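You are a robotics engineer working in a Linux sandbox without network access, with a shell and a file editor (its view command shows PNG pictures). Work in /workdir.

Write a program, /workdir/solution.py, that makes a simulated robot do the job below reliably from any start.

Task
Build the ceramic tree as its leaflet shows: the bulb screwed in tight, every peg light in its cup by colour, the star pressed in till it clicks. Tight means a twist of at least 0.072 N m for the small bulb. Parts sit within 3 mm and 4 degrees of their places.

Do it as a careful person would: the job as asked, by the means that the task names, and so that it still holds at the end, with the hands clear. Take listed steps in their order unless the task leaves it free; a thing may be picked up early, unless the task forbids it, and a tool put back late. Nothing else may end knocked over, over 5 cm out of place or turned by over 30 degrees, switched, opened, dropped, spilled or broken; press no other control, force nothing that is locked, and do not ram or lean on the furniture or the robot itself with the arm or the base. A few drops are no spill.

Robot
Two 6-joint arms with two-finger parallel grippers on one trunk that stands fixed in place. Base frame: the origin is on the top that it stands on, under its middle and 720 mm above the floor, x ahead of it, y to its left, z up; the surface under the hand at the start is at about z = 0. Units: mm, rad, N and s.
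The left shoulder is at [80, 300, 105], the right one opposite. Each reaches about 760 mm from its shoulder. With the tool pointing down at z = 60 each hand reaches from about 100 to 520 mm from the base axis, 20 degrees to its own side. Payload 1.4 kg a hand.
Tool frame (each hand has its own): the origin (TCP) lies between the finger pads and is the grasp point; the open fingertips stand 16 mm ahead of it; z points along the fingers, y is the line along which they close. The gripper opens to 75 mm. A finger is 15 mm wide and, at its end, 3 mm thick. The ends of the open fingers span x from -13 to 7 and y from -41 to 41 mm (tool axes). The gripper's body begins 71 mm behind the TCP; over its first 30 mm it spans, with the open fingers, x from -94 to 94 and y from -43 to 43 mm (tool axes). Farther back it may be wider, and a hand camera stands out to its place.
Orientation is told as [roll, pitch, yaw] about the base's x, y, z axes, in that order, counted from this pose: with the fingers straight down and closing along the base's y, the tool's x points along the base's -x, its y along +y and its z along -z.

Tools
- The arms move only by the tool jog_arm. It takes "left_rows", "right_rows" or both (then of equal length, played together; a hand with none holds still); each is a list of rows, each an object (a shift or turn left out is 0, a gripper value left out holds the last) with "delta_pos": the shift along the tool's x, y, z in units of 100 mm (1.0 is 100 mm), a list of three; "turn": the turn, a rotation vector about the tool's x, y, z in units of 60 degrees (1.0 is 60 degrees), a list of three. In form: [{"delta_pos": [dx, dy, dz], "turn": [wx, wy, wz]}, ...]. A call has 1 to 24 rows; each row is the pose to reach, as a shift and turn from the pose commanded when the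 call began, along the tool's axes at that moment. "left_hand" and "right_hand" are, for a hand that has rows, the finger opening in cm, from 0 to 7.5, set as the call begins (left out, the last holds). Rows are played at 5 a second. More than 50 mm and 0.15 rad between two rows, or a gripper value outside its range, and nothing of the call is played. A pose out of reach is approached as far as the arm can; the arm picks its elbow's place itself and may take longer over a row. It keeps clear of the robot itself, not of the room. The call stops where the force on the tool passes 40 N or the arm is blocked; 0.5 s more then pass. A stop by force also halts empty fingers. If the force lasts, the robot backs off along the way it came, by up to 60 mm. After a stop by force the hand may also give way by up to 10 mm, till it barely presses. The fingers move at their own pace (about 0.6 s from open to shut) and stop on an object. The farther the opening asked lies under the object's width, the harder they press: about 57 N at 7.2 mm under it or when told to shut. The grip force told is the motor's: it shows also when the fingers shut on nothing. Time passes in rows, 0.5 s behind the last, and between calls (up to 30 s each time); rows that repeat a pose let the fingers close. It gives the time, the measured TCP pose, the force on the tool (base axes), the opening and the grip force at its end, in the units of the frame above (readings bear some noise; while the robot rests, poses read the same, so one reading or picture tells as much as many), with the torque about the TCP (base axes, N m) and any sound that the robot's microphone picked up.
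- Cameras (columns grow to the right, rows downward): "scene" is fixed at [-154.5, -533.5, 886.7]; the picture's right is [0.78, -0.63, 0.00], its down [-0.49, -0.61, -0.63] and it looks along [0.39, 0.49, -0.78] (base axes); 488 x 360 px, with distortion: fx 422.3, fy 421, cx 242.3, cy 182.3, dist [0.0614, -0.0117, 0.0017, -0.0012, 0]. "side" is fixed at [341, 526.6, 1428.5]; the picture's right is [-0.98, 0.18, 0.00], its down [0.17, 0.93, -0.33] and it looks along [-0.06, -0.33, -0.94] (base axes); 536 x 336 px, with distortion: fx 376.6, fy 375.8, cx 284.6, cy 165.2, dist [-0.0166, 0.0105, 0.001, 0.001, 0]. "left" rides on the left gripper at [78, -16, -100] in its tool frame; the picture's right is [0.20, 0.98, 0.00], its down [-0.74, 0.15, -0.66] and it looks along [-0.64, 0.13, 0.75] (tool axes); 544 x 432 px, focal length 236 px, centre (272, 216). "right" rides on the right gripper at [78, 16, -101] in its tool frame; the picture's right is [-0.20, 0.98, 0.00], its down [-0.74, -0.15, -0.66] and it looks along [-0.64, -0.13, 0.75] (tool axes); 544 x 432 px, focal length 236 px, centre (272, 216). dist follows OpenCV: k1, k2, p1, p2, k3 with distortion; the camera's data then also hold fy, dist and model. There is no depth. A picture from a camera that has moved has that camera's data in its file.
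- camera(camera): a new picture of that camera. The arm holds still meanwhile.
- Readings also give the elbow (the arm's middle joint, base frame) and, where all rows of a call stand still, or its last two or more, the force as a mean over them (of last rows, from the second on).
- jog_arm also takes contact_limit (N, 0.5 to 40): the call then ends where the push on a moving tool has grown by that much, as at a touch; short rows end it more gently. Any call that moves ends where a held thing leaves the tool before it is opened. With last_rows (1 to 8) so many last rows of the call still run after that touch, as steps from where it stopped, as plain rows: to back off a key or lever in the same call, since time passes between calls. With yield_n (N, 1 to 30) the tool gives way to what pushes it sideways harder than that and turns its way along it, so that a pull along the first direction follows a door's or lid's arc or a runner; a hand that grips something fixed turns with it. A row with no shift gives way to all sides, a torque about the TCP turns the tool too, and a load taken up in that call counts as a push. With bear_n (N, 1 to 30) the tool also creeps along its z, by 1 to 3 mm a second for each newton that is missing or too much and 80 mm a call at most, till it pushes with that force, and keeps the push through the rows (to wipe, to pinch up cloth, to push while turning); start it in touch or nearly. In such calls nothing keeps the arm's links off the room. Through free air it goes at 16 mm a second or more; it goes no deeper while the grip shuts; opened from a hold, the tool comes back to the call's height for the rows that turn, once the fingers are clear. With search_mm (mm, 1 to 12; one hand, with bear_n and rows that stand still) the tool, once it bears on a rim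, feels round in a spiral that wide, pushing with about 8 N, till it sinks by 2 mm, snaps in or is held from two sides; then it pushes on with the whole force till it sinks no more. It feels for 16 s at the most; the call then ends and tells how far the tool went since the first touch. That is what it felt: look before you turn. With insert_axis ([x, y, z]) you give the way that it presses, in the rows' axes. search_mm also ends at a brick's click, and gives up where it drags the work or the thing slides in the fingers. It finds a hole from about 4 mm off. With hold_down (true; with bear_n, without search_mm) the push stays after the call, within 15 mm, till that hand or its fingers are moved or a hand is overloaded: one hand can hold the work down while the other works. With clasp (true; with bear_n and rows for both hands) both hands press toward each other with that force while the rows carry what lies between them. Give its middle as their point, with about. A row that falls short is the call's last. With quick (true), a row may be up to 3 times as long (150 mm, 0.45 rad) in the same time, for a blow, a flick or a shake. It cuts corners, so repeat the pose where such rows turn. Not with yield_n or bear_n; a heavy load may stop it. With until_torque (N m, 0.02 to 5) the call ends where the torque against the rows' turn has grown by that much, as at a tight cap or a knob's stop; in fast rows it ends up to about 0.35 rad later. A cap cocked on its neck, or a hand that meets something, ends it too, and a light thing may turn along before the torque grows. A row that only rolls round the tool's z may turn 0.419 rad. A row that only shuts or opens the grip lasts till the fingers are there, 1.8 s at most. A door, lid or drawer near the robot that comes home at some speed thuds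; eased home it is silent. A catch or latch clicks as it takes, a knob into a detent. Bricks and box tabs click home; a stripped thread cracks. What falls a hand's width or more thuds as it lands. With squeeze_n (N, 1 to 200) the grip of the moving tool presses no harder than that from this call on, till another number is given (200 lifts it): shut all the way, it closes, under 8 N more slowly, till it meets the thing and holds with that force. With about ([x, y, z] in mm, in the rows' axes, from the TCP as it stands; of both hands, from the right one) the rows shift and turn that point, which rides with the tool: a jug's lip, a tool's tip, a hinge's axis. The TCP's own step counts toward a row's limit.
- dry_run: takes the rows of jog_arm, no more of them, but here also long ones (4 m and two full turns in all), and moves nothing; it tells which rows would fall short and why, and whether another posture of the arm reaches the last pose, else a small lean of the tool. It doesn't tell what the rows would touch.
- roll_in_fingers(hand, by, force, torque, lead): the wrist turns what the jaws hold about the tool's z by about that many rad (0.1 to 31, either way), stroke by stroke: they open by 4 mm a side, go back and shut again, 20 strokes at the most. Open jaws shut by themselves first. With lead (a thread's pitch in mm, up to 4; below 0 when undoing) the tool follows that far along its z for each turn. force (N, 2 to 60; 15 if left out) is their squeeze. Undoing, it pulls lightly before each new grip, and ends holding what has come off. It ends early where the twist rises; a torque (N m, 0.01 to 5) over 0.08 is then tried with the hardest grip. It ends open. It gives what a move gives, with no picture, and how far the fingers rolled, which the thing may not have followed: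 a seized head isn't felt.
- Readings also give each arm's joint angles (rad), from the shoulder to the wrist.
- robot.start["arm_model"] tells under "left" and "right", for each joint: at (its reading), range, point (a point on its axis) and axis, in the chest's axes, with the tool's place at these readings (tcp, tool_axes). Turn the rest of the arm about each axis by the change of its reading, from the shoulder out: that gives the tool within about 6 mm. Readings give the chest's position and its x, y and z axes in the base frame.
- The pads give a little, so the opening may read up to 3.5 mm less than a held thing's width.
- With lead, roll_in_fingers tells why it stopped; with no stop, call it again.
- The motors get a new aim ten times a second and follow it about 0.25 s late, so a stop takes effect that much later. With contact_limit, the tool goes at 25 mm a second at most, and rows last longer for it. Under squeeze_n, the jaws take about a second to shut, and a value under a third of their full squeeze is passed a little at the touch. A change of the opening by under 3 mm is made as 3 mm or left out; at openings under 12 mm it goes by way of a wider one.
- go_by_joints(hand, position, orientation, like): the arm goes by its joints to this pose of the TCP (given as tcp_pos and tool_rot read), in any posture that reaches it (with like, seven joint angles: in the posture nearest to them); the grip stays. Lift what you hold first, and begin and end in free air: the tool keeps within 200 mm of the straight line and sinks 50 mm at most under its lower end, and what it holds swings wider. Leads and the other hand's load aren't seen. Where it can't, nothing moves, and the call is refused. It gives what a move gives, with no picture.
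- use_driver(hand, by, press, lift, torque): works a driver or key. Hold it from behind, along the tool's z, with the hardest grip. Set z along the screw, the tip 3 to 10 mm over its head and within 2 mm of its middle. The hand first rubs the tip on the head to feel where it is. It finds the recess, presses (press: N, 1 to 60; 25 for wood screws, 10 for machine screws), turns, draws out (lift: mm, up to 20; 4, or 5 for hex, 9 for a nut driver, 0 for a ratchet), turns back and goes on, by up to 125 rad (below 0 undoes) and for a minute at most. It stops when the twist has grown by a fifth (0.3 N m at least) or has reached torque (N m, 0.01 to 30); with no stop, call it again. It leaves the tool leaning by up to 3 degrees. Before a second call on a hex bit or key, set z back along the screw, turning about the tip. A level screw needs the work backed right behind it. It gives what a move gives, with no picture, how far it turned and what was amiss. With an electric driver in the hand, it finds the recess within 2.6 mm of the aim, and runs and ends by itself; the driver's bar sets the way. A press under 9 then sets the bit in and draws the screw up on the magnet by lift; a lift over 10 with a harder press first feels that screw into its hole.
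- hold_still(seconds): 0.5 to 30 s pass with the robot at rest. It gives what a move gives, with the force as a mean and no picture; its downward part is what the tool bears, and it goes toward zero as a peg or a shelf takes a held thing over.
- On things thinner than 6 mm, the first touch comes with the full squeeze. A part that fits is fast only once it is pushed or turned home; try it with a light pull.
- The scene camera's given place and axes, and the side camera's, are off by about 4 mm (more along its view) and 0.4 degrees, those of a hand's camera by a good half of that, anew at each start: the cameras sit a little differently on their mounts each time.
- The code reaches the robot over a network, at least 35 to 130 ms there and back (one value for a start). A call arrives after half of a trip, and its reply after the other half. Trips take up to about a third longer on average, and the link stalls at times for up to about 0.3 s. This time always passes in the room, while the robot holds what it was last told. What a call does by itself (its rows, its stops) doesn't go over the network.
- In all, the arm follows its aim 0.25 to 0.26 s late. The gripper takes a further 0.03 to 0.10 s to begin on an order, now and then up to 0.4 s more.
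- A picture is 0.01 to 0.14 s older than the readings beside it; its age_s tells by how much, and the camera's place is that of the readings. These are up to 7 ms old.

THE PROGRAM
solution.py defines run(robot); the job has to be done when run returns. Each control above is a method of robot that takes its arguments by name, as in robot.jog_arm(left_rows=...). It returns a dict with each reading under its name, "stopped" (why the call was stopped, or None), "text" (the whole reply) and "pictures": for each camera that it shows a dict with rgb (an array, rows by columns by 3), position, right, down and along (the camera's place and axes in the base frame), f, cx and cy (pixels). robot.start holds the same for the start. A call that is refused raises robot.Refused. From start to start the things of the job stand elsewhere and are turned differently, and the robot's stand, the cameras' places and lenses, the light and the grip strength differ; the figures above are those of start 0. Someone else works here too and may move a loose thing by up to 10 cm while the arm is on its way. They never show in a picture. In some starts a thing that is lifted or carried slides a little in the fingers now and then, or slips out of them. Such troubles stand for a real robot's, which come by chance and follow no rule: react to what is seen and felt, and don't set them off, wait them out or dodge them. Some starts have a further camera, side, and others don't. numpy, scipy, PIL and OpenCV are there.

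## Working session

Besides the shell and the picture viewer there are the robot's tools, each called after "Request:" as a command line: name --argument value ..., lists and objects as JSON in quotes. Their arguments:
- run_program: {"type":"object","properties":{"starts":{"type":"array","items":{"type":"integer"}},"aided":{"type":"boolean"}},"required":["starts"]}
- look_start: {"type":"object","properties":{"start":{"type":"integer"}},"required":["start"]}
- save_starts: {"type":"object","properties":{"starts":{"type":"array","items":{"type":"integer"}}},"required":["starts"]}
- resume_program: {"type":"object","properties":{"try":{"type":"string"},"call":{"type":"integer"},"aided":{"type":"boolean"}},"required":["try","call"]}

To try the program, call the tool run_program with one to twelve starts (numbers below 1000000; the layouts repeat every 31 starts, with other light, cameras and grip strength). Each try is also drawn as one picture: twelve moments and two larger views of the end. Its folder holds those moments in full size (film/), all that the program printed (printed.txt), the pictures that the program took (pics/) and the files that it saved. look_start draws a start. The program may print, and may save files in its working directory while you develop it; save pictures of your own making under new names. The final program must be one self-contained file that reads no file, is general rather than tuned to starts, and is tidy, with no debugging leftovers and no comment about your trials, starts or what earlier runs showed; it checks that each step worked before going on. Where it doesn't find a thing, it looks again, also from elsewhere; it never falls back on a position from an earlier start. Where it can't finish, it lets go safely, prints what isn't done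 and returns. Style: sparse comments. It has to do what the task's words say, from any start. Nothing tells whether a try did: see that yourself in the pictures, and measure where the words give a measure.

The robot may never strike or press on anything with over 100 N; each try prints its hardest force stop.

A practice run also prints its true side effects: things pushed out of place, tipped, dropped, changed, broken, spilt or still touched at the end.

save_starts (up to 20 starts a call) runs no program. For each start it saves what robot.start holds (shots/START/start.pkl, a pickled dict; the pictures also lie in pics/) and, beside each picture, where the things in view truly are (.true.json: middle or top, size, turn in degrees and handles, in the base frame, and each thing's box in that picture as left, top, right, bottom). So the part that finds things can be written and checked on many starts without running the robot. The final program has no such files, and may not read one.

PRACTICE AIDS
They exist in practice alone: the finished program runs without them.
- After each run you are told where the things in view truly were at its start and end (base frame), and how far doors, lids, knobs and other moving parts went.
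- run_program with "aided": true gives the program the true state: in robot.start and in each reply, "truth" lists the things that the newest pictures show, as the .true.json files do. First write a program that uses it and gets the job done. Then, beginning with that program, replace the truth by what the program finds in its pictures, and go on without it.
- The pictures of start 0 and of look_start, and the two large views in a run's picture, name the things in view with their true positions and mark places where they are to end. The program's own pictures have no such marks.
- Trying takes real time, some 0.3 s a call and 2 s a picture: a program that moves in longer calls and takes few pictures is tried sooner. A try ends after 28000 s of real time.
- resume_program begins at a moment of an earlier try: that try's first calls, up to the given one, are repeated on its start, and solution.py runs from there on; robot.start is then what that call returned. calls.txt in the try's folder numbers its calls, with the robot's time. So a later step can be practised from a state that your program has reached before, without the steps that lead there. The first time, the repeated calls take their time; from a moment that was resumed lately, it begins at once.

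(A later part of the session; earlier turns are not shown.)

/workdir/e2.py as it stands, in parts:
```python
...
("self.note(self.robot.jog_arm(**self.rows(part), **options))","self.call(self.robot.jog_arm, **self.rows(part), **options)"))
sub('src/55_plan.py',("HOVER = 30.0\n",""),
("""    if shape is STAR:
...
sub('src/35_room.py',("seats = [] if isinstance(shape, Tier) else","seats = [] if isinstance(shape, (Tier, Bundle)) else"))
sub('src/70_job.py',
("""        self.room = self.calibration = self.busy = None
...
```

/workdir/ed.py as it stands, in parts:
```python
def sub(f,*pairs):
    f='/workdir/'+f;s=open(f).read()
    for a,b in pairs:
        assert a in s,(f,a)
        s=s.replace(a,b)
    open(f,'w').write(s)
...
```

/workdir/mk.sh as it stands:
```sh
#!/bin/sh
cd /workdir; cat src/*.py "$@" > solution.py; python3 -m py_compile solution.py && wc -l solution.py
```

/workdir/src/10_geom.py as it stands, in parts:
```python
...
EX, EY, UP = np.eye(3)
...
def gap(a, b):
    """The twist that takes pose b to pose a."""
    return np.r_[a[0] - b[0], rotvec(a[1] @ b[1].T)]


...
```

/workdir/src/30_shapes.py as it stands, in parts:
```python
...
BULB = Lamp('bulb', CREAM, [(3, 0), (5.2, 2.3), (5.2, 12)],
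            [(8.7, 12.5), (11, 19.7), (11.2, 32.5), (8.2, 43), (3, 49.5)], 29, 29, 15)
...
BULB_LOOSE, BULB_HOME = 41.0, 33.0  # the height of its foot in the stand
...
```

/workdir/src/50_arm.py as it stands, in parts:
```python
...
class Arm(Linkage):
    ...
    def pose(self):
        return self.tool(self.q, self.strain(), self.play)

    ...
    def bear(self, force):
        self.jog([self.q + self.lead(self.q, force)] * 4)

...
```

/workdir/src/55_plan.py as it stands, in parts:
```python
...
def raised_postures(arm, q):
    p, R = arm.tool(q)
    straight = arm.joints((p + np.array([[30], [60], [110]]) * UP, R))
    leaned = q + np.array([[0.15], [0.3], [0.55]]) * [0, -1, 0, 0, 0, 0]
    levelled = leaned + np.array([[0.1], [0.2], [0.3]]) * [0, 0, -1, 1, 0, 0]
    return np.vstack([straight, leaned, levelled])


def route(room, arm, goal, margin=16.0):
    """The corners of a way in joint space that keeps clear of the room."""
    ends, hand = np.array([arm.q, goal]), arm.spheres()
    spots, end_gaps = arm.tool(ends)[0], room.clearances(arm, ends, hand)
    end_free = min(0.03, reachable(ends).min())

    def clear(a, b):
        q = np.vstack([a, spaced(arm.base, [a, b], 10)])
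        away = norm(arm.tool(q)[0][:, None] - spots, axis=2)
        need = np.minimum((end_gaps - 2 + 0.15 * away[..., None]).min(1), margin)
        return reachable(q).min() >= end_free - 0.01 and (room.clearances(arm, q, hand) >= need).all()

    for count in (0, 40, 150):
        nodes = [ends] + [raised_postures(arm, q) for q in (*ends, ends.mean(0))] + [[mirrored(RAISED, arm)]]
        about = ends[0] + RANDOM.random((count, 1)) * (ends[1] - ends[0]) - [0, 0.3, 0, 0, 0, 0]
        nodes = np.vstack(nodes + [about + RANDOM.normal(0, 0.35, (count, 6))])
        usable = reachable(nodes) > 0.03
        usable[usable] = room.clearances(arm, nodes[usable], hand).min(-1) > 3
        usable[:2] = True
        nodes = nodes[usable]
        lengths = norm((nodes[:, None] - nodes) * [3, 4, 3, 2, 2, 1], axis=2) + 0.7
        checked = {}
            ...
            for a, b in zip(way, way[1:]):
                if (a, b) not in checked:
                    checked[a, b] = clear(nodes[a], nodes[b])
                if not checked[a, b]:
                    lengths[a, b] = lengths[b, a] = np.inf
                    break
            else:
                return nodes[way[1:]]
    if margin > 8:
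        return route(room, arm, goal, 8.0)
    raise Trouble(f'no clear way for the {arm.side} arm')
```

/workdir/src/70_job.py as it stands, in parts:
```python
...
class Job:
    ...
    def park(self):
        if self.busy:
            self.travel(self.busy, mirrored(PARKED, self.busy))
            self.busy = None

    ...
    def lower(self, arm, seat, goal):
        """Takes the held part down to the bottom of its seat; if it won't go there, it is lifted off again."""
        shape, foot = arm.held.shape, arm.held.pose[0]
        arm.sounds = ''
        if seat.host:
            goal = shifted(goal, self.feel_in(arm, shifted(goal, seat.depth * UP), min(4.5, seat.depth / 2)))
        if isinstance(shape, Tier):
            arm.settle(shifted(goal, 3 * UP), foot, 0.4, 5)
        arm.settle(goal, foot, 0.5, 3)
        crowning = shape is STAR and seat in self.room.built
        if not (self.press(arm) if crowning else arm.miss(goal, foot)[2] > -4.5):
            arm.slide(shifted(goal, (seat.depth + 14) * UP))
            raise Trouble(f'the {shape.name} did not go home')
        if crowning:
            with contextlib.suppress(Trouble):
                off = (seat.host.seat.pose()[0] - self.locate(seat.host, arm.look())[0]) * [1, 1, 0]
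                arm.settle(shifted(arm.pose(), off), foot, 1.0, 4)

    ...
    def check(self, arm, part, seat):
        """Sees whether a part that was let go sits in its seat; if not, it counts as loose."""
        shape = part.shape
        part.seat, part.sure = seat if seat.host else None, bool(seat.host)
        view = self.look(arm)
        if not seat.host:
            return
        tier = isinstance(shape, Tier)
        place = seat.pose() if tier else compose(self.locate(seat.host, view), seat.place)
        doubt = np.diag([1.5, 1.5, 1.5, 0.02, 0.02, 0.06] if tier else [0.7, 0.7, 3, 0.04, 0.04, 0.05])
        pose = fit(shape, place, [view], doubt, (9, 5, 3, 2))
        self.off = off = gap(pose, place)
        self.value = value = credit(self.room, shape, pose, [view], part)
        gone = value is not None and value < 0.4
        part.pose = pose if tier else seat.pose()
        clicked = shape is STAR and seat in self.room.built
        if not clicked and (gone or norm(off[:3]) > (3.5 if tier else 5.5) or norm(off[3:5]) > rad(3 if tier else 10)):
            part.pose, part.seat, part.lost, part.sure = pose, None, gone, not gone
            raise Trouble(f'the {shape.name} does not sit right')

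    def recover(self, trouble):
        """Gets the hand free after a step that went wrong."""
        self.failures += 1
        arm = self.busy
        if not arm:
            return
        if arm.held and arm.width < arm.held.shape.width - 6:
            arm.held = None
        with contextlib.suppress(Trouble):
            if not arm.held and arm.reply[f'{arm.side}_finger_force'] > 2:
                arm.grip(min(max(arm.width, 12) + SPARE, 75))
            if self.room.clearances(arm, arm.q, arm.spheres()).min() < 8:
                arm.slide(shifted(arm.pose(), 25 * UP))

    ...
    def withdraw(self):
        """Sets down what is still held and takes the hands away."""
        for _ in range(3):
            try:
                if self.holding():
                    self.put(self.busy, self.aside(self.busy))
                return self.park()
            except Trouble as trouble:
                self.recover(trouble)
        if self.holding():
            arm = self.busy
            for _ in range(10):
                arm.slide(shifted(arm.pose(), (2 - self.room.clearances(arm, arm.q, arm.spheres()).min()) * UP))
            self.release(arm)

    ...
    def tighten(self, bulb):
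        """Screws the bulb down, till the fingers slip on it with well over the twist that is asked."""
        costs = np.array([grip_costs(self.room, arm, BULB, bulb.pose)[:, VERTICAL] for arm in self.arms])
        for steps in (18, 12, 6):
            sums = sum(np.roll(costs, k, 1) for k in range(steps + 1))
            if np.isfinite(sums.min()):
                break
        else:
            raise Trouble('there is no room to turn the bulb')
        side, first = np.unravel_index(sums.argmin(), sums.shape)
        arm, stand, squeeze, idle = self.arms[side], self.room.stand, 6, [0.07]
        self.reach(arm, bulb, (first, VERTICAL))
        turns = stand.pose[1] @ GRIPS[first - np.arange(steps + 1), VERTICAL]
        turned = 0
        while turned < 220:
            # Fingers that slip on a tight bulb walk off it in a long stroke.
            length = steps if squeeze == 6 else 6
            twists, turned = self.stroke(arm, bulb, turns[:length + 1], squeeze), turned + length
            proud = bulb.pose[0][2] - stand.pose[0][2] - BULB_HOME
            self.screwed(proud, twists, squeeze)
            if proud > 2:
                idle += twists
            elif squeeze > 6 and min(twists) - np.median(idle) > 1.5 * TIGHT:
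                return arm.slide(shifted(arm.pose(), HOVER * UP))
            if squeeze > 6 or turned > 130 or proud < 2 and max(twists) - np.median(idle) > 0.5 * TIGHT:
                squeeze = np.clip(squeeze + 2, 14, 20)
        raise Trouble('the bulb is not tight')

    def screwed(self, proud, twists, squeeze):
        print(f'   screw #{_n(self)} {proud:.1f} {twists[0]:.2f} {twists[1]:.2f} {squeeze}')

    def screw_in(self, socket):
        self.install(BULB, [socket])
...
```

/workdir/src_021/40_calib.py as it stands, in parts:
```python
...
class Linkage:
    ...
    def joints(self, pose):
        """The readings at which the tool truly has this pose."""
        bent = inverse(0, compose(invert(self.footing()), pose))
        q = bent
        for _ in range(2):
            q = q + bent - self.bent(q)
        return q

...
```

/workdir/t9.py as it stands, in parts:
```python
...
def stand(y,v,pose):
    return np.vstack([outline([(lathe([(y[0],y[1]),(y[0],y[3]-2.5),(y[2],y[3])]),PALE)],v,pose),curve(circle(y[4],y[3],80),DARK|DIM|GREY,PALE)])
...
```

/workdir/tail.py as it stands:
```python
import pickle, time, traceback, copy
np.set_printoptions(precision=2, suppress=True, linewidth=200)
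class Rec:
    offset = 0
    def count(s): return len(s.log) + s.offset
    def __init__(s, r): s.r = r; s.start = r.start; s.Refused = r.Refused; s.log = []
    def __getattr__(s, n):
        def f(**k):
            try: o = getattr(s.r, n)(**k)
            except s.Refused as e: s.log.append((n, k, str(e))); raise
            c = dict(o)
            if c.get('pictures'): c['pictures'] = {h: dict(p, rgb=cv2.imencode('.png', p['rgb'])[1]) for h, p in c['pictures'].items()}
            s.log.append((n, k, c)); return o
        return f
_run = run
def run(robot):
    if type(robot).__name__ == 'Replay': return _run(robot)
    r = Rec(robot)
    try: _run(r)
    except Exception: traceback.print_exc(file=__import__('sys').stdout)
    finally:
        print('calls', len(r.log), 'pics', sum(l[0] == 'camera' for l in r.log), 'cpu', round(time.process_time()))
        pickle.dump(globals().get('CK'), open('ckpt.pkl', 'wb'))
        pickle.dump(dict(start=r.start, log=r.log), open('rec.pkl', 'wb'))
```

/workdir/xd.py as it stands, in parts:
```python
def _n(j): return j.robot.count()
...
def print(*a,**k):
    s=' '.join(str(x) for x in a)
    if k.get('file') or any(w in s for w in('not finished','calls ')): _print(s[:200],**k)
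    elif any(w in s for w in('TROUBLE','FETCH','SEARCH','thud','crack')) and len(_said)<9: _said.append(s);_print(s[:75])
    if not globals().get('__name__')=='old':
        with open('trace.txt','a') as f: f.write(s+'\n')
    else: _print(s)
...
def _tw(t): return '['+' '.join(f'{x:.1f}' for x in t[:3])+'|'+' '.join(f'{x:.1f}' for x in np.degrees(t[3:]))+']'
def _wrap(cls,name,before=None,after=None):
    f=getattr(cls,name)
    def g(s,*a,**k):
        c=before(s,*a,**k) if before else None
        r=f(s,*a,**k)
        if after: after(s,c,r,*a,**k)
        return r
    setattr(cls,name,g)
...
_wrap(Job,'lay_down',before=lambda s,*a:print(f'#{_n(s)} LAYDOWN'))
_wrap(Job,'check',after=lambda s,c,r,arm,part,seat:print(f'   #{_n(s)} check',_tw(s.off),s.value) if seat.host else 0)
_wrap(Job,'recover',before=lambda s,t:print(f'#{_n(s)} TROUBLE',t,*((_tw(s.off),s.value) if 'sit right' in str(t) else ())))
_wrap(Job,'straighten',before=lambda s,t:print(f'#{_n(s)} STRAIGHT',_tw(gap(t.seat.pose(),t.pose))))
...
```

```bash
cd /workdir && cp -r src src_023 && python3 - <<'E'
from ed import *
sub('src/70_job.py',
("""        if crowning:
            with contextlib""","""        if shape is BULB and seat in self.room.built:
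            arm.bear(5)
            arm.bear(0)
        if crowning:
            with contextlib"""),
("self.off = off = gap(pose, place)\n        self.value = value = credit(self.room, shape, pose, [view], part)",
 "off, value = gap(pose, place), credit(self.room, shape, pose, [view], part)"),
("def recover(self, trouble):","def recover(self):"),
("""                return self.park()
            except Trouble as trouble:
                self.recover(trouble)""","""                return self.park()
            except Trouble:
                self.recover()"""),
("""        except Trouble as trouble:
            self.recover(trouble)

    def install""","""        except Trouble:
            self.recover()

    def install"""),
("""            except Trouble as trouble:
                self.recover(trouble)
        step""","""            except Trouble:
                self.recover()
        step"""),
("            self.screwed(proud, twists, squeeze)\n",""),
("""    def screwed(self, proud, twists, squeeze):
        print(f'   screw #{_n(self)} {proud:.1f} {twists[0]:.2f} {twists[1]:.2f} {squeeze}')

""",""))
sub('src/55_plan.py',
("""    straight = arm.joints((p + np.array([[30], [60], [110]]) * UP, R))
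""","""    straight = arm.joints((p + np.array([30 * UP, 60 * UP, 110 * UP, -45 * R[:, 2]]), R))
"""),
("def route(room, arm, goal, margin=16.0):","def route(room, arm, goal):"),
("end_gaps - 2 + 0.15 * away","end_gaps - 2 + widening * away"),
("    for count in (0, 40, 150):\n        nodes","    for (margin, widening), count in itertools.product(((16, 0.15), (8, 0.04)), (0, 40, 150)):\n        nodes"),
("""    if margin > 8:
        return route(room, arm, goal, 8.0)
""",""))
sub('xd.py',
("_wrap(Job,'check',after=lambda s,c,r,arm,part,seat:print(f'   #{_n(s)} check',_tw(s.off),s.value) if seat.host else 0)",
"""_LAST={}
_fit0,_credit0=fit,credit
def fit(shape,pose,*a,**k):
    r=_fit0(shape,pose,*a,**k);_LAST['off']=gap(r,pose);return r
def credit(*a,**k):
    r=_credit0(*a,**k);_LAST['value']=r and round(r,2);return r
_wrap(Job,'check',after=lambda s,c,r,arm,part,seat:print(f'   #{_n(s)} check',_tw(_LAST['off']),_LAST['value']) if seat.host else 0)
_wrap(Job,'stroke',after=lambda s,c,r,arm,bulb,turns,squeeze:print(f'   screw #{_n(s)} {bulb.pose[0][2]-s.room.stand.pose[0][2]-BULB_HOME:.1f} {r[0]:.2f} {r[1]:.2f} {squeeze}'))
import sys"""),
("_wrap(Job,'recover',before=lambda s,t:print(f'#{_n(s)} TROUBLE',t,*((_tw(s.off),s.value) if 'sit right' in str(t) else ())))",
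"_wrap(Job,'recover',before=lambda s:print(f'#{_n(s)} TROUBLE',sys.exc_info()[1],*((_tw(_LAST['off']),_LAST['value']) if 'sit right' in str(sys.exc_info()[1]) else ())))"))
E
cat sim.py; cat src/20_sight.py src/40_calib.py src/45_find.py
```

```text
"""Plans the whole job on saved states with a perfect robot and perfect sight."""
import dev
from dev import *
G=dev.__dict__
exec(open('xk.py').read().split('CK={}')[0],G)
LOG=[];J=[None]
def glide(a,corners,*x,**k):
    for q in corners: assert np.isfinite(q).all()
    a.q=a.aim=np.array(corners[-1]);a.play=0*a.play
def settle(a,goal,*x,**k):
    q=a.joints(goal)
    if leeway(q)<0: raise Trouble('settle out of range')
    glide(a,[q])
def grip(a,o,*x,**k):
    a.width=o;a.reply={a.side+'_finger_force':0}
    if o==0:
        c=compose(a.pose(),(PAD,np.eye(3)))[0];a.width=min(J[0].room.parts,key=lambda p:norm(p.point(p.shape.waist)-c)).shape.width-1
Arm.glide,Arm.settle,Arm.grip=glide,settle,grip
def look(j,arm):
    for p in j.room.parts: p.lost=False;p.sure=True
Job.feel_in=lambda *a:np.zeros(3);Arm.look=lambda a:None;Job.look=look;Job.locate=lambda j,h,v:h.pose;Job.press=lambda j,a:True;Job.screwed=lambda *a:0
G['fit']=lambda s,g,*a:g;G['right_way']=lambda s,p,*a:p;G['credit']=lambda *a:None
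def stroke(j,arm,bulb,turns,sq):
    bulb.pose=shifted(j.room.stand.pose,BULB_HOME*UP);return [.3,.3]
Job.stroke=stroke
def wrapm(name,before):
    f=getattr(Job,name)
    def g(s,*a,**k): LOG.append(before(s,*a));return f(s,*a,**k)
    setattr(Job,name,g)
wrapm('recover',lambda s,t:f'!!{t}!!');wrapm('fetch',lambda s,p:f'FETCH{describe(p)}')
def _take(s,a,p,g,*x):
    f=x[0](p) if x else p;c=grip_costs(s.room,a,f.shape,f.pose,20,.2)[g];return f"{a.side[0]}{'TIPS' if f.shape is STAR_TIPS else ''}{p.shape.name[:3]}{c:.0f}"+(describe(p) if c>12 else '')
wrapm('take',_take);wrapm('put',lambda s,a,seat:f">{placing(s.room,a,a.held,seat)[1]:.0f}"+('' if seat in s.room.built else 'RELAY'))
wrapm('reach',lambda s,a,p,g,f=as_it_is:(f'R{a.side[0]}{g[0]*10},{g[1]*7.5-90} w{f(p).shape.width} c{grip_costs(s.room,a,f(p).shape,f(p).pose)[g]:.0f} own{own_gap(a,a.joints(tuple(x[g] for x in grip_poses(s.room,f(p).shape,f(p).pose)[0]))):.0f}' if isinstance(f(p).shape,Bundle) else ' '))
def load(n):
    d,S=pickle.load(open(f'states/{n}.pkl','rb'));j=G['_restore'](Replay(d),S);J[0]=j;LOG.clear()
    for a in j.arms: a.q=a.aim=mirrored(PARKED,a)
    return j
if __name__=='__main__':
    for n in sys.argv[1:]:
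        j=load(n);t0=time.time()
        try: j.build();j.withdraw();r='ok'
        except Trouble as t: r=f'FAIL {t}'
        out=[]
        for x in LOG:
            if x not in out[-2:] or x[0] not in '!F': out.append(x)
        print(n,r,f'{time.time()-t0:.0f}s',' '.join(out).replace(' >','>'),flush=True)
# ---------------------------------------------------------------- pictures

WOOD, TABLE, PALE, CREAM, GREY, DARK, DIM, GREEN, RED, ORANGE, RUST, YELLOW, BLUE, SEEN = (1 << k for k in range(14))
EDGE_NOISE = 0.5


def classify(rgb, gripper):
    """Colour classes as bits. The gripper's grey is the reference for cast and brightness."""
    r, g, b = np.moveaxis(np.log(cv2.GaussianBlur(rgb, (0, 0), 0.7) + 4) - np.log(gripper + 4), -1, 0)
    warm, green, light = r - b, g - (r + b) / 2, (r + g + b) / 3
    hue, yellow = green - 0.33 * warm, g - b
    classes = {
        WOOD: (warm > 0.33) & (warm < 0.9) & (green > -0.1) & (green < 0.17),
        TABLE: (warm < -0.04) & (warm > -0.4) & (abs(green - 0.04) < 0.08) & (light > 0.1),
        PALE: (abs(warm - 0.13) < 0.22) & (abs(green - 0.03) < 0.12) & (light > 0.65),
        CREAM: (abs(yellow - 0.16) < 0.11) & (green + 0.2 * yellow > 0.048) & (abs(green - 0.075) < 0.05) & (light > -0.2),
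        GREY: (abs(warm) < 0.3) & (abs(green) < 0.12) & (light <= 0.65),
        DARK: (light < 0.45) & (abs(warm) < 0.3) & (abs(green) < 0.15),
        DIM: light < -0.05,
        GREEN: (green > 0.2) & (warm < 0.45) & (warm > -0.7),
        RED: (warm > 0.6) & (green < -0.19),
        ORANGE: (warm > 0.98) & (green > -0.15) & (hue < -0.17) & (light > -0.2),
        RUST: (warm > 0.95) & (green > -0.3) & (hue < -0.17) & (light <= -0.2),
        YELLOW: (warm > 0.75) & (green > 0.2) & (hue > -0.12),
        BLUE: (warm < -0.45) & (green < 0.15),
    }
    return sum(bit * mask.astype('u2') for bit, mask in classes.items()) | SEEN


def sample(image, pixels, how=cv2.INTER_NEAREST):
    return cv2.remap(image, np.clip(pixels, -9, 9999).astype('f4'), None, how)


def curve(points, inside, outside, size=np.inf):
    """Edge rows (point, tangent, colours, size) of a loop that runs anticlockwise as it is seen."""
    tangents = unit(np.roll(points, -1, 0) - np.roll(points, 1, 0))
    return np.c_[points, tangents, np.tile([inside, outside, size], (len(points), 1))]


def circle(radius, z, count, middle=(0, 0, 0)):
    return radius * heading(np.arange(count) * 2 * np.pi / count) + z * UP + middle


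def gripper_pieces(opening):
    """Corners of the two fingers and the body, in the tool's frame."""
    sections = ((16, -6, 3), (0, -20, 6), (-20, -40, 11), (-40, -65, 20), (-56, -94, 32))
    finger = np.array([(x, opening / 2 + y, z) for z, back, thick in sections for x in (back, 6) for y in (0, thick)])
    return finger, finger * [1, -1, 1], np.array(list(itertools.product((-94, 8), (-46, 46), (-55, -115))))


class View:
    """A hand camera's picture, and the arm's state when it was taken."""

    def __init__(self, picture, arm, state):
        self.rgb = picture['rgb'].astype('f4')
        self.classes = classify(self.rgb, arm.grey)
        self.f, self.centre = picture['f'], (np.array(self.classes.shape[::-1]) - 1) / 2
        self.arm, self.state, self.opening = arm, state, arm.width
        self.hide(gripper_pieces(self.opening))
        self.eye = arm.eye(state)

    def hide(self, pieces):
        self.eye, region = self.arm.camera_mount(), np.zeros(self.classes.shape, 'u1')
        for piece in pieces:
            cv2.fillConvexPoly(region, cv2.convexHull(self.project(piece).astype('i4')), 1)
        grey = cv2.dilate(region, np.ones((15, 15))) & (self.classes & (GREY | DARK) > 0)
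        grey = cv2.morphologyEx(grey, cv2.MORPH_OPEN, np.ones((3, 3))) | cv2.erode(region, np.ones((25, 25)))
        self.labels = np.where(cv2.dilate(grey, np.ones((3, 3))) > 0, 0, self.classes)

    def from_tool(self):
        """The picture in the tool's frame, with the finger behind a held part as mere background."""
        view, pieces = copy.copy(self), gripper_pieces(self.opening)
        view.hide([pieces[self.arm.sign > 0], pieces[2]])
        return view

    def project(self, points):
        c = (points - self.eye[0]) @ self.eye[1]
        return np.where(c[..., 2:] > 20, self.centre + self.f * c[..., :2] / np.maximum(c[..., 2:], 20), -1e4)

    def ground(self, pixel, z):
        """Where a pixel's ray meets a level plane."""
        ray = self.eye[1] @ np.r_[(pixel - self.centre) / self.f, 1]
        return self.eye[0] + ray * (z - self.eye[0][2]) / min(ray[2], -1e-3)

    def colours(self, points):
        return sample(self.labels, self.project(points))

    def match(self, edges, pose, reach):
        """Pairs edge rows with the picture's edges within reach (px) that part the right colours."""
        points = pose[0] + edges[:, :3] @ pose[1].T
        pixels = self.project(points)
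        keep = (abs(pixels - self.centre) < self.centre + reach - 4).all(1)
        keep &= edges[:, 8] * self.f > reach * norm(points - self.eye[0], axis=1)
        if not keep.any():
            return np.zeros((0, 7))
        edges, points, pixels = edges[keep], points[keep], pixels[keep]
        along = unit(self.project(points + 0.1 * edges[:, 3:6] @ pose[1].T) - pixels)
        out = along[:, ::-1] * [-1, 1]
        steps = np.arange(-reach - 3, reach + 3.1, 0.5)
        lines = pixels[:, None] + steps[:, None] * out[:, None]
        rgb = sum(sample(self.rgb, lines + k * along[:, None], cv2.INTER_CUBIC) for k in (-0.6, 0.6)) / 2
        slope = norm(rgb[:, 3:-7] + rgb[:, 4:-6] - rgb[:, 6:-4] - rgb[:, 7:-3], axis=2) / 3
        before, at, after = slope[:, :-2], slope[:, 1:-1], slope[:, 2:]
        labels = sample(self.labels, lines)
        inside, outside = (labels & edges[:, k:k + 1].astype('u2') > 0 for k in (6, 7))
        outside &= ~inside
        good = (at >= before) & (at > after) & (at > 4) & (labels[:, :-12] & labels[:, 12:] & SEEN > 0)
        good &= (inside[:, 3:-9] | inside[:, 1:-11]) & (outside[:, 9:-3] | outside[:, 11:-1])
        best = (good * at / (1 + (steps[6:-6] / reach) ** 2)).argmax(1)
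        pick = np.arange(len(best)), best
        peak = (before[pick] - after[pick]) / np.minimum(before[pick] - 2 * at[pick] + after[pick], -1e-6)
        found = pixels + (steps[6:-6][best] + peak / 4)[:, None] * out
        return np.c_[edges[:, :3], (found - self.centre) / self.f, out][good[pick]]

    def misses(self, pairs, pose):
        """Each pair's miss in px, and its slopes by a twist of the pose."""
        levers, out = pairs[:, :3] @ pose[1].T, pairs[:, 5:]
        c = (pose[0] + levers - self.eye[0]) @ self.eye[1]
        flat = c[:, :2] / c[:, 2:]
        slopes = (np.c_[out, -(out * flat).sum(1)] * self.f / c[:, 2:]) @ self.eye[1].T
        return self.f * ((flat - pairs[:, 3:5]) * out).sum(1), np.c_[slopes, np.cross(levers, slopes)]

    def equations(self, pairs, pose, tolerance):
        miss, J = self.misses(pairs, pose)
        weights = 1 / ((1 + (miss / tolerance) ** 2) * EDGE_NOISE) ** 2
        return J.T @ (J * weights[:, None]), J.T @ (weights * miss)


def tolerances(reach):
    return [max(0.45, reach / k) for k in (1.5, 3, 5)]


def fit(shape, guess, views, doubt, reaches=(5, 3, 2)):
    """Refines a pose by the shape's edges. The columns of doubt are the twists that it may be off by."""
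    prior, pose = np.linalg.inv(doubt @ doubt.T), guess
    for reach in reaches:
        found = [(view, view.match(shape.edges(view, pose), pose, reach)) for view in views]
        for tolerance in tolerances(reach):
            H, g = prior, prior @ gap(pose, guess)
            for view, pairs in found:
                Hk, gk = view.equations(pairs, pose, tolerance)
                H, g = H + Hk, g + gk
            pose = nudged(pose, -np.linalg.solve(H, g))
    return pose


def agreement(shape, pose, view, slack=1.0):
    """How many of the shape's edge points show where they should, and how many are in view."""
    edges = shape.edges(view, pose)
    miss = view.misses(view.match(edges, pose, 2), pose)[0]
    visible = view.colours(pose[0] + edges[None, :, :3] @ pose[1].T) > 0 if len(edges) else 0
    return np.array([np.sum(abs(miss) < slack), np.sum(visible)])


# ---------------------------------------------------------------- calibration

STIFFNESS = np.array([80.0, 80, 80, 10, 10, 10])  # N m / rad
# An arm's errors: twist of its base, joint offsets, give per N m, play, twist of its camera.
ARM_USUAL = np.r_[np.zeros(12), 0.001, 0.0005, 0.0004, 0.0057, 0.0096, 0.005, -0.001, np.zeros(11)]
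ARM_DOUBT = np.r_[12, 12, 4, [0.02] * 3, [0.04] * 6, [0.0004] * 3, [0.002] * 3,
                  0.001, [0.0005] * 5, [2] * 3, [0.004] * 3]
BOARD_DOUBT = np.array([40, 40, 0.01, 1e-5, 1e-5, 0.1])
VIEW_DOUBT = np.array([0.3, 0.3, 0.3, 0.001, 0.001, 0.001])


class Linkage:
    """Where an arm's tool and camera truly are at given joint readings."""

    def __init__(self, base, mount):
        self.base, self.mount = base, mount
        self.errors = ARM_USUAL

    def footing(self):
        return self.base + self.errors[:3], rot(self.errors[3:6])

    def causes(self, q, strain=0.0, play=0.0):
        return np.stack(np.broadcast_arrays(1.0, weight_torque(self.base, q) - STIFFNESS * strain, play), -2)

    def bent(self, q, *load):
        return q + (self.causes(q, *load) * self.errors[6:24].reshape(3, 6)).sum(-2)

    def tool(self, q, *load):
        return compose(self.footing(), forward(0, self.bent(q, *load)))

    def joints(self, pose):
        """The readings at which the tool truly has this pose."""
        bent = inverse(0, compose(invert(self.footing()), pose))
        q = bent
        for _ in range(2):
            q = q + bent - self.bent(q)
        return q

    def camera_mount(self):
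        return nudged(self.mount, self.errors[24:])

    def eye(self, state):
        return compose(self.tool(*state), self.camera_mount())

    def eye_slopes(self, state):
        (p, R), eye = self.tool(*state), self.eye(state)[0]
        J = carry(eye - p) @ np.kron(np.eye(2), self.footing()[1]) @ jacobian(0, self.bent(*state))
        return np.hstack([carry(eye - self.footing()[0]), *(J * c for c in self.causes(*state)),
                          np.kron(np.eye(2), R)])


class Calibration:
    """Learns both arms' errors and the boards' places from the boards' edges."""

    def __init__(self, arms, boards):
        self.arms, self.boards = arms, boards
        self.guesses = [board.pose for board in boards]
        self.information = np.diag(np.r_[np.tile(ARM_DOUBT, 2), np.tile(BOARD_DOUBT, 2)] ** -2.0)
        self.values = np.r_[ARM_USUAL, ARM_USUAL, np.zeros(12)]
        n = len(ARM_DOUBT)
        self.slots = {arms[0]: slice(0, n), arms[1]: slice(n, 2 * n),
                      boards[0]: slice(2 * n, 2 * n + 6), boards[1]: slice(2 * n + 6, 2 * n + 12)}

    def adopt(self, x, views):
        n = len(self.values)
        self.values = x[:n].copy()
        for arm in self.arms:
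            arm.errors = self.values[self.slots[arm]]
        for board, guess in zip(self.boards, self.guesses):
            board.pose = nudged(guess, x[self.slots[board]])
        for view, own in zip(views, x[n:].reshape(-1, 6)):
            view.eye = nudged(view.arm.eye(view.state), own)

    def learn(self, views, reaches):
        """Returns the share of the edges found that agree with the result."""
        n = len(self.values)
        first = np.r_[self.values, np.zeros(6 * len(views))]
        prior = np.diag(np.r_[np.zeros(n), np.tile(VIEW_DOUBT, len(views)) ** -2.0])
        prior[:n, :n] = self.information
        x = first.copy()
        for reach in reaches:
            found = [(k, view, board, view.match(board.shape.edges(view, board.pose), board.pose, reach))
                     for k, view in enumerate(views) for board in self.boards]
            found = [item for item in found if len(item[3]) >= 8]
            for tolerance in tolerances(reach):
                H, g = prior.copy(), prior @ (x - first)
                slopes = [view.arm.eye_slopes(view.state) for view in views]
                for k, view, board, pairs in found:
                    lever = -carry(board.pose[0] - view.eye[0])
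                    B = np.zeros((6, len(x)))
                    B[:, self.slots[board]] = np.eye(6)
                    B[:, self.slots[view.arm]] = lever @ slopes[k]
                    B[:, n + 6 * k:n + 6 * k + 6] = lever
                    Hk, gk = view.equations(pairs, board.pose, tolerance)
                    H += B.T @ Hk @ B
                    g += B.T @ gk
                x -= np.linalg.solve(H, g)
                self.adopt(x, views)
        self.information = H[:n, :n] - H[:n, n:] @ np.linalg.solve(H[n:, n:], H[n:, :n])
        misses = [view.misses(pairs, board.pose)[0] for _, view, board, pairs in found]
        return np.mean(abs(np.concatenate(misses + [[9]])) < 0.7)

    def fix_boards(self):
        self.information[-12:, -12:] += 1e4 * np.diag(np.tile([1, 1, 1, 1e4, 1e4, 1e4], 2))


# ---------------------------------------------------------------- finding parts

def likeness(shape, pose, view):
    """How well a part's silhouette overlaps its colour in a picture, and the share of it in view."""
    middle = pose[0] + shape.middle * pose[1][:, 2]
    distance = norm(middle - view.eye[0])
    if distance > 520 + 3 * shape.radius or (abs(view.project(middle) - view.centre) > view.centre + 60).any():
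        return 0.0, 0.0
    hulls = [view.project(pose[0] + piece @ pose[1].T) for piece in shape.body]
    corners, pad = np.vstack(hulls), int((0.4 * shape.radius + 2.5) * view.f / distance) + 1
    if abs(corners).max() > 1200:
        return 0.0, 0.0
    low = np.floor(corners.min(0)) - pad
    size = (corners.max(0) + pad + 2 - low).astype(int)
    mask = np.zeros(size[::-1], 'u1')
    for hull in hulls:
        hull = hull - 0.6 * unit(hull - hull.mean(0))
        cv2.fillConvexPoly(mask, cv2.convexHull(((hull - low) * 16).astype('i4')), 1, shift=4)
    labels = cv2.warpAffine(view.labels, np.c_[np.eye(2), -low], size, flags=cv2.INTER_NEAREST)
    near = cv2.distanceTransform(1 - mask, cv2.DIST_L2, 3) <= pad
    colour = near & (labels & shape.colour > 0)
    seen = (mask > 0) & (labels > 0) & (colour | (labels & DIM == 0) | (labels & GREEN > 0))
    return (seen & colour).sum() / max((seen | colour).sum(), 12), seen.sum() / max(mask.sum(), 1)


def lying(shape, middle, direction):
    R = pointing(heading(direction)) @ spin(2, np.pi / 2)
    return middle - shape.middle * R[:, 2], R


def doubt_about(shape, pose, shift, rise, tilt, turn):
    return carry(-shape.middle * pose[1][:, 2]) @ np.diag([shift, shift, rise, tilt, tilt, turn])


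def right_way(shape, pose, views):
    """The given pose or, if its outline fits the pictures better, that of a lamp lying the other way round."""
    if upright(pose) or shape is STAR:
        return pose
    axis = pose[1][:, 2]
    turned = [lying(shape, pose[0] + z * axis, np.arctan2(-axis[1], -axis[0])) for z in (shape.middle, shape.height - shape.middle)]
    turned = [fit(shape, p, views, doubt_about(shape, p, 3, 0.4, 0.05, 0.2), (6, 4, 2, 2)) for p in turned]
    hits = np.array([sum(agreement(shape, p, view, 0.7)[0] for view in views) for p in (pose, *turned)])
    return (pose, *turned)[hits.argmax()]


def blobs(shape, view):
    """The middles of patches in a part's colour and about its size."""
    mask = (view.labels & shape.colour > 0).astype('u1')
    mask = cv2.morphologyEx(mask, cv2.MORPH_OPEN, np.ones((5, 5) if shape.radius > 10 else (2, 2)))
    _, _, stats, middles = cv2.connectedComponentsWithStats(mask)
    for area, pixel in zip(stats[1:, 4], middles[1:]):
        point = view.ground(pixel, BOARD_TOP + shape.middle / 2)
        size = area * ((point - view.eye[0]) @ view.eye[1][:, 2] / view.f / shape.radius) ** 2
        if area > 14 and 0.6 < size < 14 and norm(point - view.eye[0]) < 560:
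            yield pixel


def guesses(room, shape, view, pixel):
    """The ways in which a part could rest at a pixel, as (pose, seat)."""
    found = [(seat.pose(), seat) for seat in room.stores(shape) + room.empty_seats(shape)
             if norm(view.ground(pixel, seat.pose()[0][2] + shape.middle) - seat.pose()[0] - shape.middle * UP) < 12 + shape.radius]
    for floor in (0, BOARD_TOP):
        for height in [shape.middle] * (shape is not STAR) + [shape.width / 2] * (not isinstance(shape, Tier)):
            middle = view.ground(pixel, floor + height)
            if room.floor(middle) != floor or not room.on_table(middle):
                continue
            if height == shape.middle:
                found.append((standing(middle - height * UP), None))
            else:
                found += [(lying(shape, middle, a), None) for a in rad(np.arange(0, 360, 20))]
    return found


def climbed(score, shape, pose):
    """Shifts a pose and turns it about the upright, in ever smaller steps, to raise its score."""
    best, tier = score(pose), isinstance(shape, Tier)
    for step in (0.4, 0.4, 0.2, 0.2, 0.1, 0.05)[:6 if tier else 4]:
        twists = [np.r_[step * shape.radius * heading(a), 0, 0, 0] for a in np.arange(6) * np.pi / 3]
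        twists += [] if tier else [np.r_[0, 0, 0, way * step * UP] for way in (-0.8, 0.8)]
        for twist in twists:
            tried = nudged(pose, carry(-shape.middle * pose[1][:, 2]) @ twist)
            if (value := score(tried)) > best:
                best, pose = value, tried
    return pose


def fit_tier(room, tier, rough, views):
    """Tries the turns of the scalloped rim, then finds which scallops bear the cups."""
    def score(pose):
        return sum(agreement(tier, pose, view)[0] for view in views)

    def cups_seen(pose):
        labels = np.array([view.colours(pose[0] + tier.lips @ pose[1].T) for view in views])
        return np.sum(np.where(labels & (GREEN | TABLE | WOOD), -1, labels & (PALE | GREY) > 0))

    foot = rough[0] * [1, 1, 0] + max(room.floor(p) for p in circle(tier.rim / 2, 0, 8, rough[0])) * UP
    level = len({room.floor(p) for p in circle(tier.rim, 0, 12, foot)}) == 1
    doubt = np.diag([8, 8, 0.3, 0.004, 0.004, 0.15] if level else [8, 8, 2.5, 0.07, 0.07, 0.15])
    pose = max((fit(tier, standing(foot, a), views, doubt, (16, 9, 5, 3)) for a in rad([0, 10, 20])), key=score)
    pose = max(((pose[0], pose[1] @ spin(2, k * np.pi / 6)) for k in range(12 // tier.turns)), key=cups_seen)
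    return fit(tier, pose, views, doubt, (3, 2))


def credit(room, shape, pose, views, skip=None):
    """How well a part shows at a pose, in the views that have it in sight; None if none has."""
    middle, values = pose[0] + shape.middle * pose[1][:, 2], []
    for view in views:
        value, share = likeness(shape, pose, view)
        if share > (0.35 if isinstance(shape, Tier) else 0.6) and room.in_sight(view.eye[0], middle, skip):
            if isinstance(shape, Tier):
                hits, count = agreement(shape, pose, view, 1.5)
                value = min(value, hits / max(count, 30) + 0.1)
            values.append(value)
    return np.percentile(values, 60) if values else None


def find(room, shape, views):
    """Looks for the parts of one shape whose places aren't known."""
    held = [arm.held.shape for arm in room.arms if arm.held]
    missing, candidates = PARTS.count(shape) - held.count(shape) - len(room.known(shape)), []
    spots = [(view, pixel) for view in views for pixel in blobs(shape, view)] if missing else []
    for view, pixel in sorted(spots, key=lambda s: norm(s[0].ground(s[1], 20) - s[0].eye[0])):
        taken = [part for part in room.parts if not part.lost] + [part for _, part in candidates]
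        ray = np.array([view.ground(pixel, z) for z in np.arange(2, min(220, view.eye[0][2] - 20), 4)])
        options = guesses(room, shape, view, pixel)
        if not options or room.gap_at(ray, [thing for thing in taken if thing.shape.colour & shape.colour]) < 2:
            continue
        near = sorted((v for v in views if likeness(shape, options[0][0], v)[1] > 0.3 or v is view),
                      key=lambda v: norm(v.eye[0] - options[0][0][0]))[:6]

        def score(pose):
            return sum(np.prod(likeness(shape, pose, v)) for v in near)

        options = sorted(options, key=lambda option: -score(option[0]))
        options = [o for o in options if o[1]] + [o for o in options if not o[1]][:4]
        results = []
        for pose, seat in options:
            if isinstance(shape, Tier) and seat:
                pose = fit(shape, pose, near, np.diag([1.5, 1.5, 1, 0.01, 0.01, 0.06]))
            elif isinstance(shape, Tier):
                pose = fit_tier(room, shape, climbed(score, shape, pose), near)
            elif shape is STAR and not seat:
                pose = fit(shape, climbed(score, shape, pose), near, doubt_about(shape, pose, 4, 4, 0.3, 0.3), (9, 6, 4, 2))
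            elif not seat:
                doubt = doubt_about(shape, pose, 3, 0.4, 0.05, 0.02 if upright(pose) else 0.3)
                pose = fit(shape, climbed(score, shape, pose), near, doubt, (4, 2, 2))
            results.append((score(pose) * (1.08 if seat else 1), Thing(shape, pose, seat)))
        part = max(results, key=lambda result: result[0])[1]
        part.pose = right_way(shape, part.pose, near)
        middle = part.point(shape.middle)
        free = part.seat or room.gap_at(middle, taken + room.fixed) > 2
        free = free and all(norm(middle - spot) > 20 for spot in room.mirages)
        if free and (value := credit(room, shape, part.pose, near) or 0) > 0.5:
            candidates.append((value + 0.02 * score(part.pose), part))
    for _, part in sorted(candidates, key=lambda c: -c[0])[:missing]:
        room.enter(part)
```

```bash
cd /workdir && export OMP_NUM_THREADS=1 OPENBLAS_NUM_THREADS=1 && sed -i "s/wrapm('recover',lambda s,t:f'!!{t}!!')/wrapm('recover',lambda s:f'!!{sys.exc_info()[1]}!!')/; s/;Job.screwed=lambda \*a:0//; s/Job.press=lambda j,a:True/Job.press=lambda j,a:True;Arm.bear=lambda *a:0/" sim.py && ./mk.sh xd.py xk.py tail.py && cat dev.py | head -30; (timeout 550 python3 sim.py 41 48 9 11 > /tmp/s1.txt 2>&1 &) ; timeout 550 python3 sim.py 33 43 47 36 > /tmp/s2.txt 2>&1; sleep 20; cut -c1-700 /tmp/s1.txt /tmp/s2.txt
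```

```text
2028 solution.py
import glob,pickle,time,json,sys
exec(''.join(open(f).read() for f in sorted(glob.glob('/workdir/src/*.py'))))
from mont import mont
np.set_printoptions(precision=3,suppress=True,linewidth=200)
def campose(pic): return np.array(pic['position'],float),Rotation.from_matrix(np.array([pic['right'],pic['down'],pic['along']]).T).as_matrix()
def toolpose(r,h): return np.array(r[h+'_tcp_pos'],float),Rotation.from_euler('xyz',r[h+'_tool_rot']).as_matrix()@DOWNWARD
PAL={WOOD:(60,110,150),TABLE:(150,130,90),DARK:(50,50,50),PALE:(255,255,255),GREEN:(0,160,0),RED:(0,0,255),ORANGE:(0,128,255),YELLOW:(0,255,255),BLUE:(255,0,0)}
def labimg(v):
    o=np.zeros(v.labels.shape+(3,),'u1');o[:]=(255,0,255)
    for b,c in PAL.items(): o[v.labels&b>0]=c
    return o
def overlay(v,items,sc=2,reach=2,box=None):
    im=cv2.resize(v.rgb[...,::-1].clip(0,255).astype('u1'),None,fx=sc,fy=sc,interpolation=cv2.INTER_CUBIC)
    def dot(u,c,r=12):
        if abs(u).max()<900: cv2.circle(im,tuple(int(a) for a in ((u+.5)*sc-.5)*16),r,c,-1,cv2.LINE_AA,4)
    for sh,pose in items:
        E=sh.edges(v,pose)
        for u in v.project(pose[0]+E[:,:3]@pose[1].T): dot(u,(255,0,255))
        for p in v.match(E,pose,reach): dot(p[3:5]*v.f+v.centre,(255,255,0),14)
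    if box is not None:
        c,r=box; u=((v.project(np.array(c,float))+.5)*sc).astype(int); r=int(r*sc)
        im=cv2.copyMakeBorder(im,r,r,r,r,cv2.BORDER_CONSTANT); u=np.clip(u,0,[im.shape[1]-2*r,im.shape[0]-2*r]); im=im[u[1]:u[1]+2*r,u[0]:u[0]+2*r]
    return im
class End(BaseException): pass
class Replay:
    replay=True
    class Refused(Exception): pass
    def count(s): return s.i
    def __init__(s,d,stop=None):
        D=pickle.load(open(d+'/rec.pkl','rb'));s.start=D['start'];s.log=D['log'];s.i=0;s.stop=stop
41 ok 96s FETCHbulb(323,-336,21.0 T92 y-58) Rr0,0.0 w49.5 c1 own78 lbul3  >9   lred2  >1RELAY llar2  >0 lred1  >1 lred2  >1 lred2  >1 ryel2  >1 lyel3  >1 ryel3  >2RELAY lyel7  >4 rmed3  >3 rblu1  >1 lblu2  >1 lblu2  >1 lblu2  >1 lsma2  >0 lora2  >1 lora2  >3 rora3  >3 rsta10  >5
48 ok 119s rbul1  >0   FETCHredl(127,258,6.1 T91 y180) Rl0,15.0 w62 c17 own-4 llar2  >0 lred1  >1 lred1  >1 lred7  >3 ryel2  >1 ryel2  >2 lyel8  >1RELAY lyel10  >2 rmed2  >0 lblu1  >1 lblu3  >1 rblu2  >1 lblu2  >2 lsma2  >0 lora1  >1 rora1  >1 rora3  >3RELAY rora5  >7RELAY lora2  >4 rsta3  >3
9 ok 101s rbul3  >1RELAY lbul2  >3   llar2  >0 lred2  >1 lred2  >1 lred3  >1 ryel2  >1 ryel8  >2 ryel8  >10 rmed2  >0 rblu1  >1 lblu2  >1 rblu2  >1 FETCHblul(154,196,5.8 T90 y105) Rl250,0.0 w33 c2 own9 lblu11  >2 lsma2  >0 rora1  >1 lora2  >1 rora2  >4 rsta3  >2
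33 ok 52s rbul1  >0   lred1  >1RELAY llar2  >0 lred2  >1 lred2  >1 lred2  >1 ryel1  >1 ryel2  >2 lyel2  >1 rmed2  >1 rblu1  >1 lblu2  >1 lblu2  >2 lblu4  >2 lsma2  >0 rora2  >2 lora2  >4 lora3  >3 rsta5  >4
43 ok 53s rbul11  >0RELAY lbul2  >3   llar2  >0 lred2  >1 lred2  >1 lred4  >2 ryel1  >1 ryel2  >1 lyel2  >1 rmed2  >0 lblu1  >2 rblu2  >1 lblu2  >1 lblu4  >2 lsma2  >0 lora2  >1 rora2  >1 rora3  >4 rsta3  >1
47 ok 83s rbul5  >1RELAY rbul2  >4   lred1  >1RELAY FETCHblul(122,241,5.9 T90 y-168) Rl0,15.0 w33 c15 own-2 llar2  >0 lred1  >1 lred2  >1 lred2  >1 ryel1  >1 lyel1  >1 ryel1  >2 rmed2  >0 lblu2  >1 rblu2  >1 lblu2  >1 lblu4  >2 lsma2  >0 lora1  >1 rora3  >1 rora1  >4 rsta3  >1
36 ok 116s rbul1  >0   lred1  >1RELAY llar2  >0 lred2  >1 lred2  >1 lred3  >3RELAY lred7  >2 ryel1  >1 ryel2  >1 ryel2  >2 rmed2  >0 lblu1  >1 lblu1  >1 rblu4  >11 FETCHblul(206,-202,6.1 T89 y-129) Rr350,-15.0 w33 c4 own30 rblu3  >2RELAY rblu5  >8 lsma2  >0 rora1  >1 lora2  >1 rora2  >4 rsta3  >3
```

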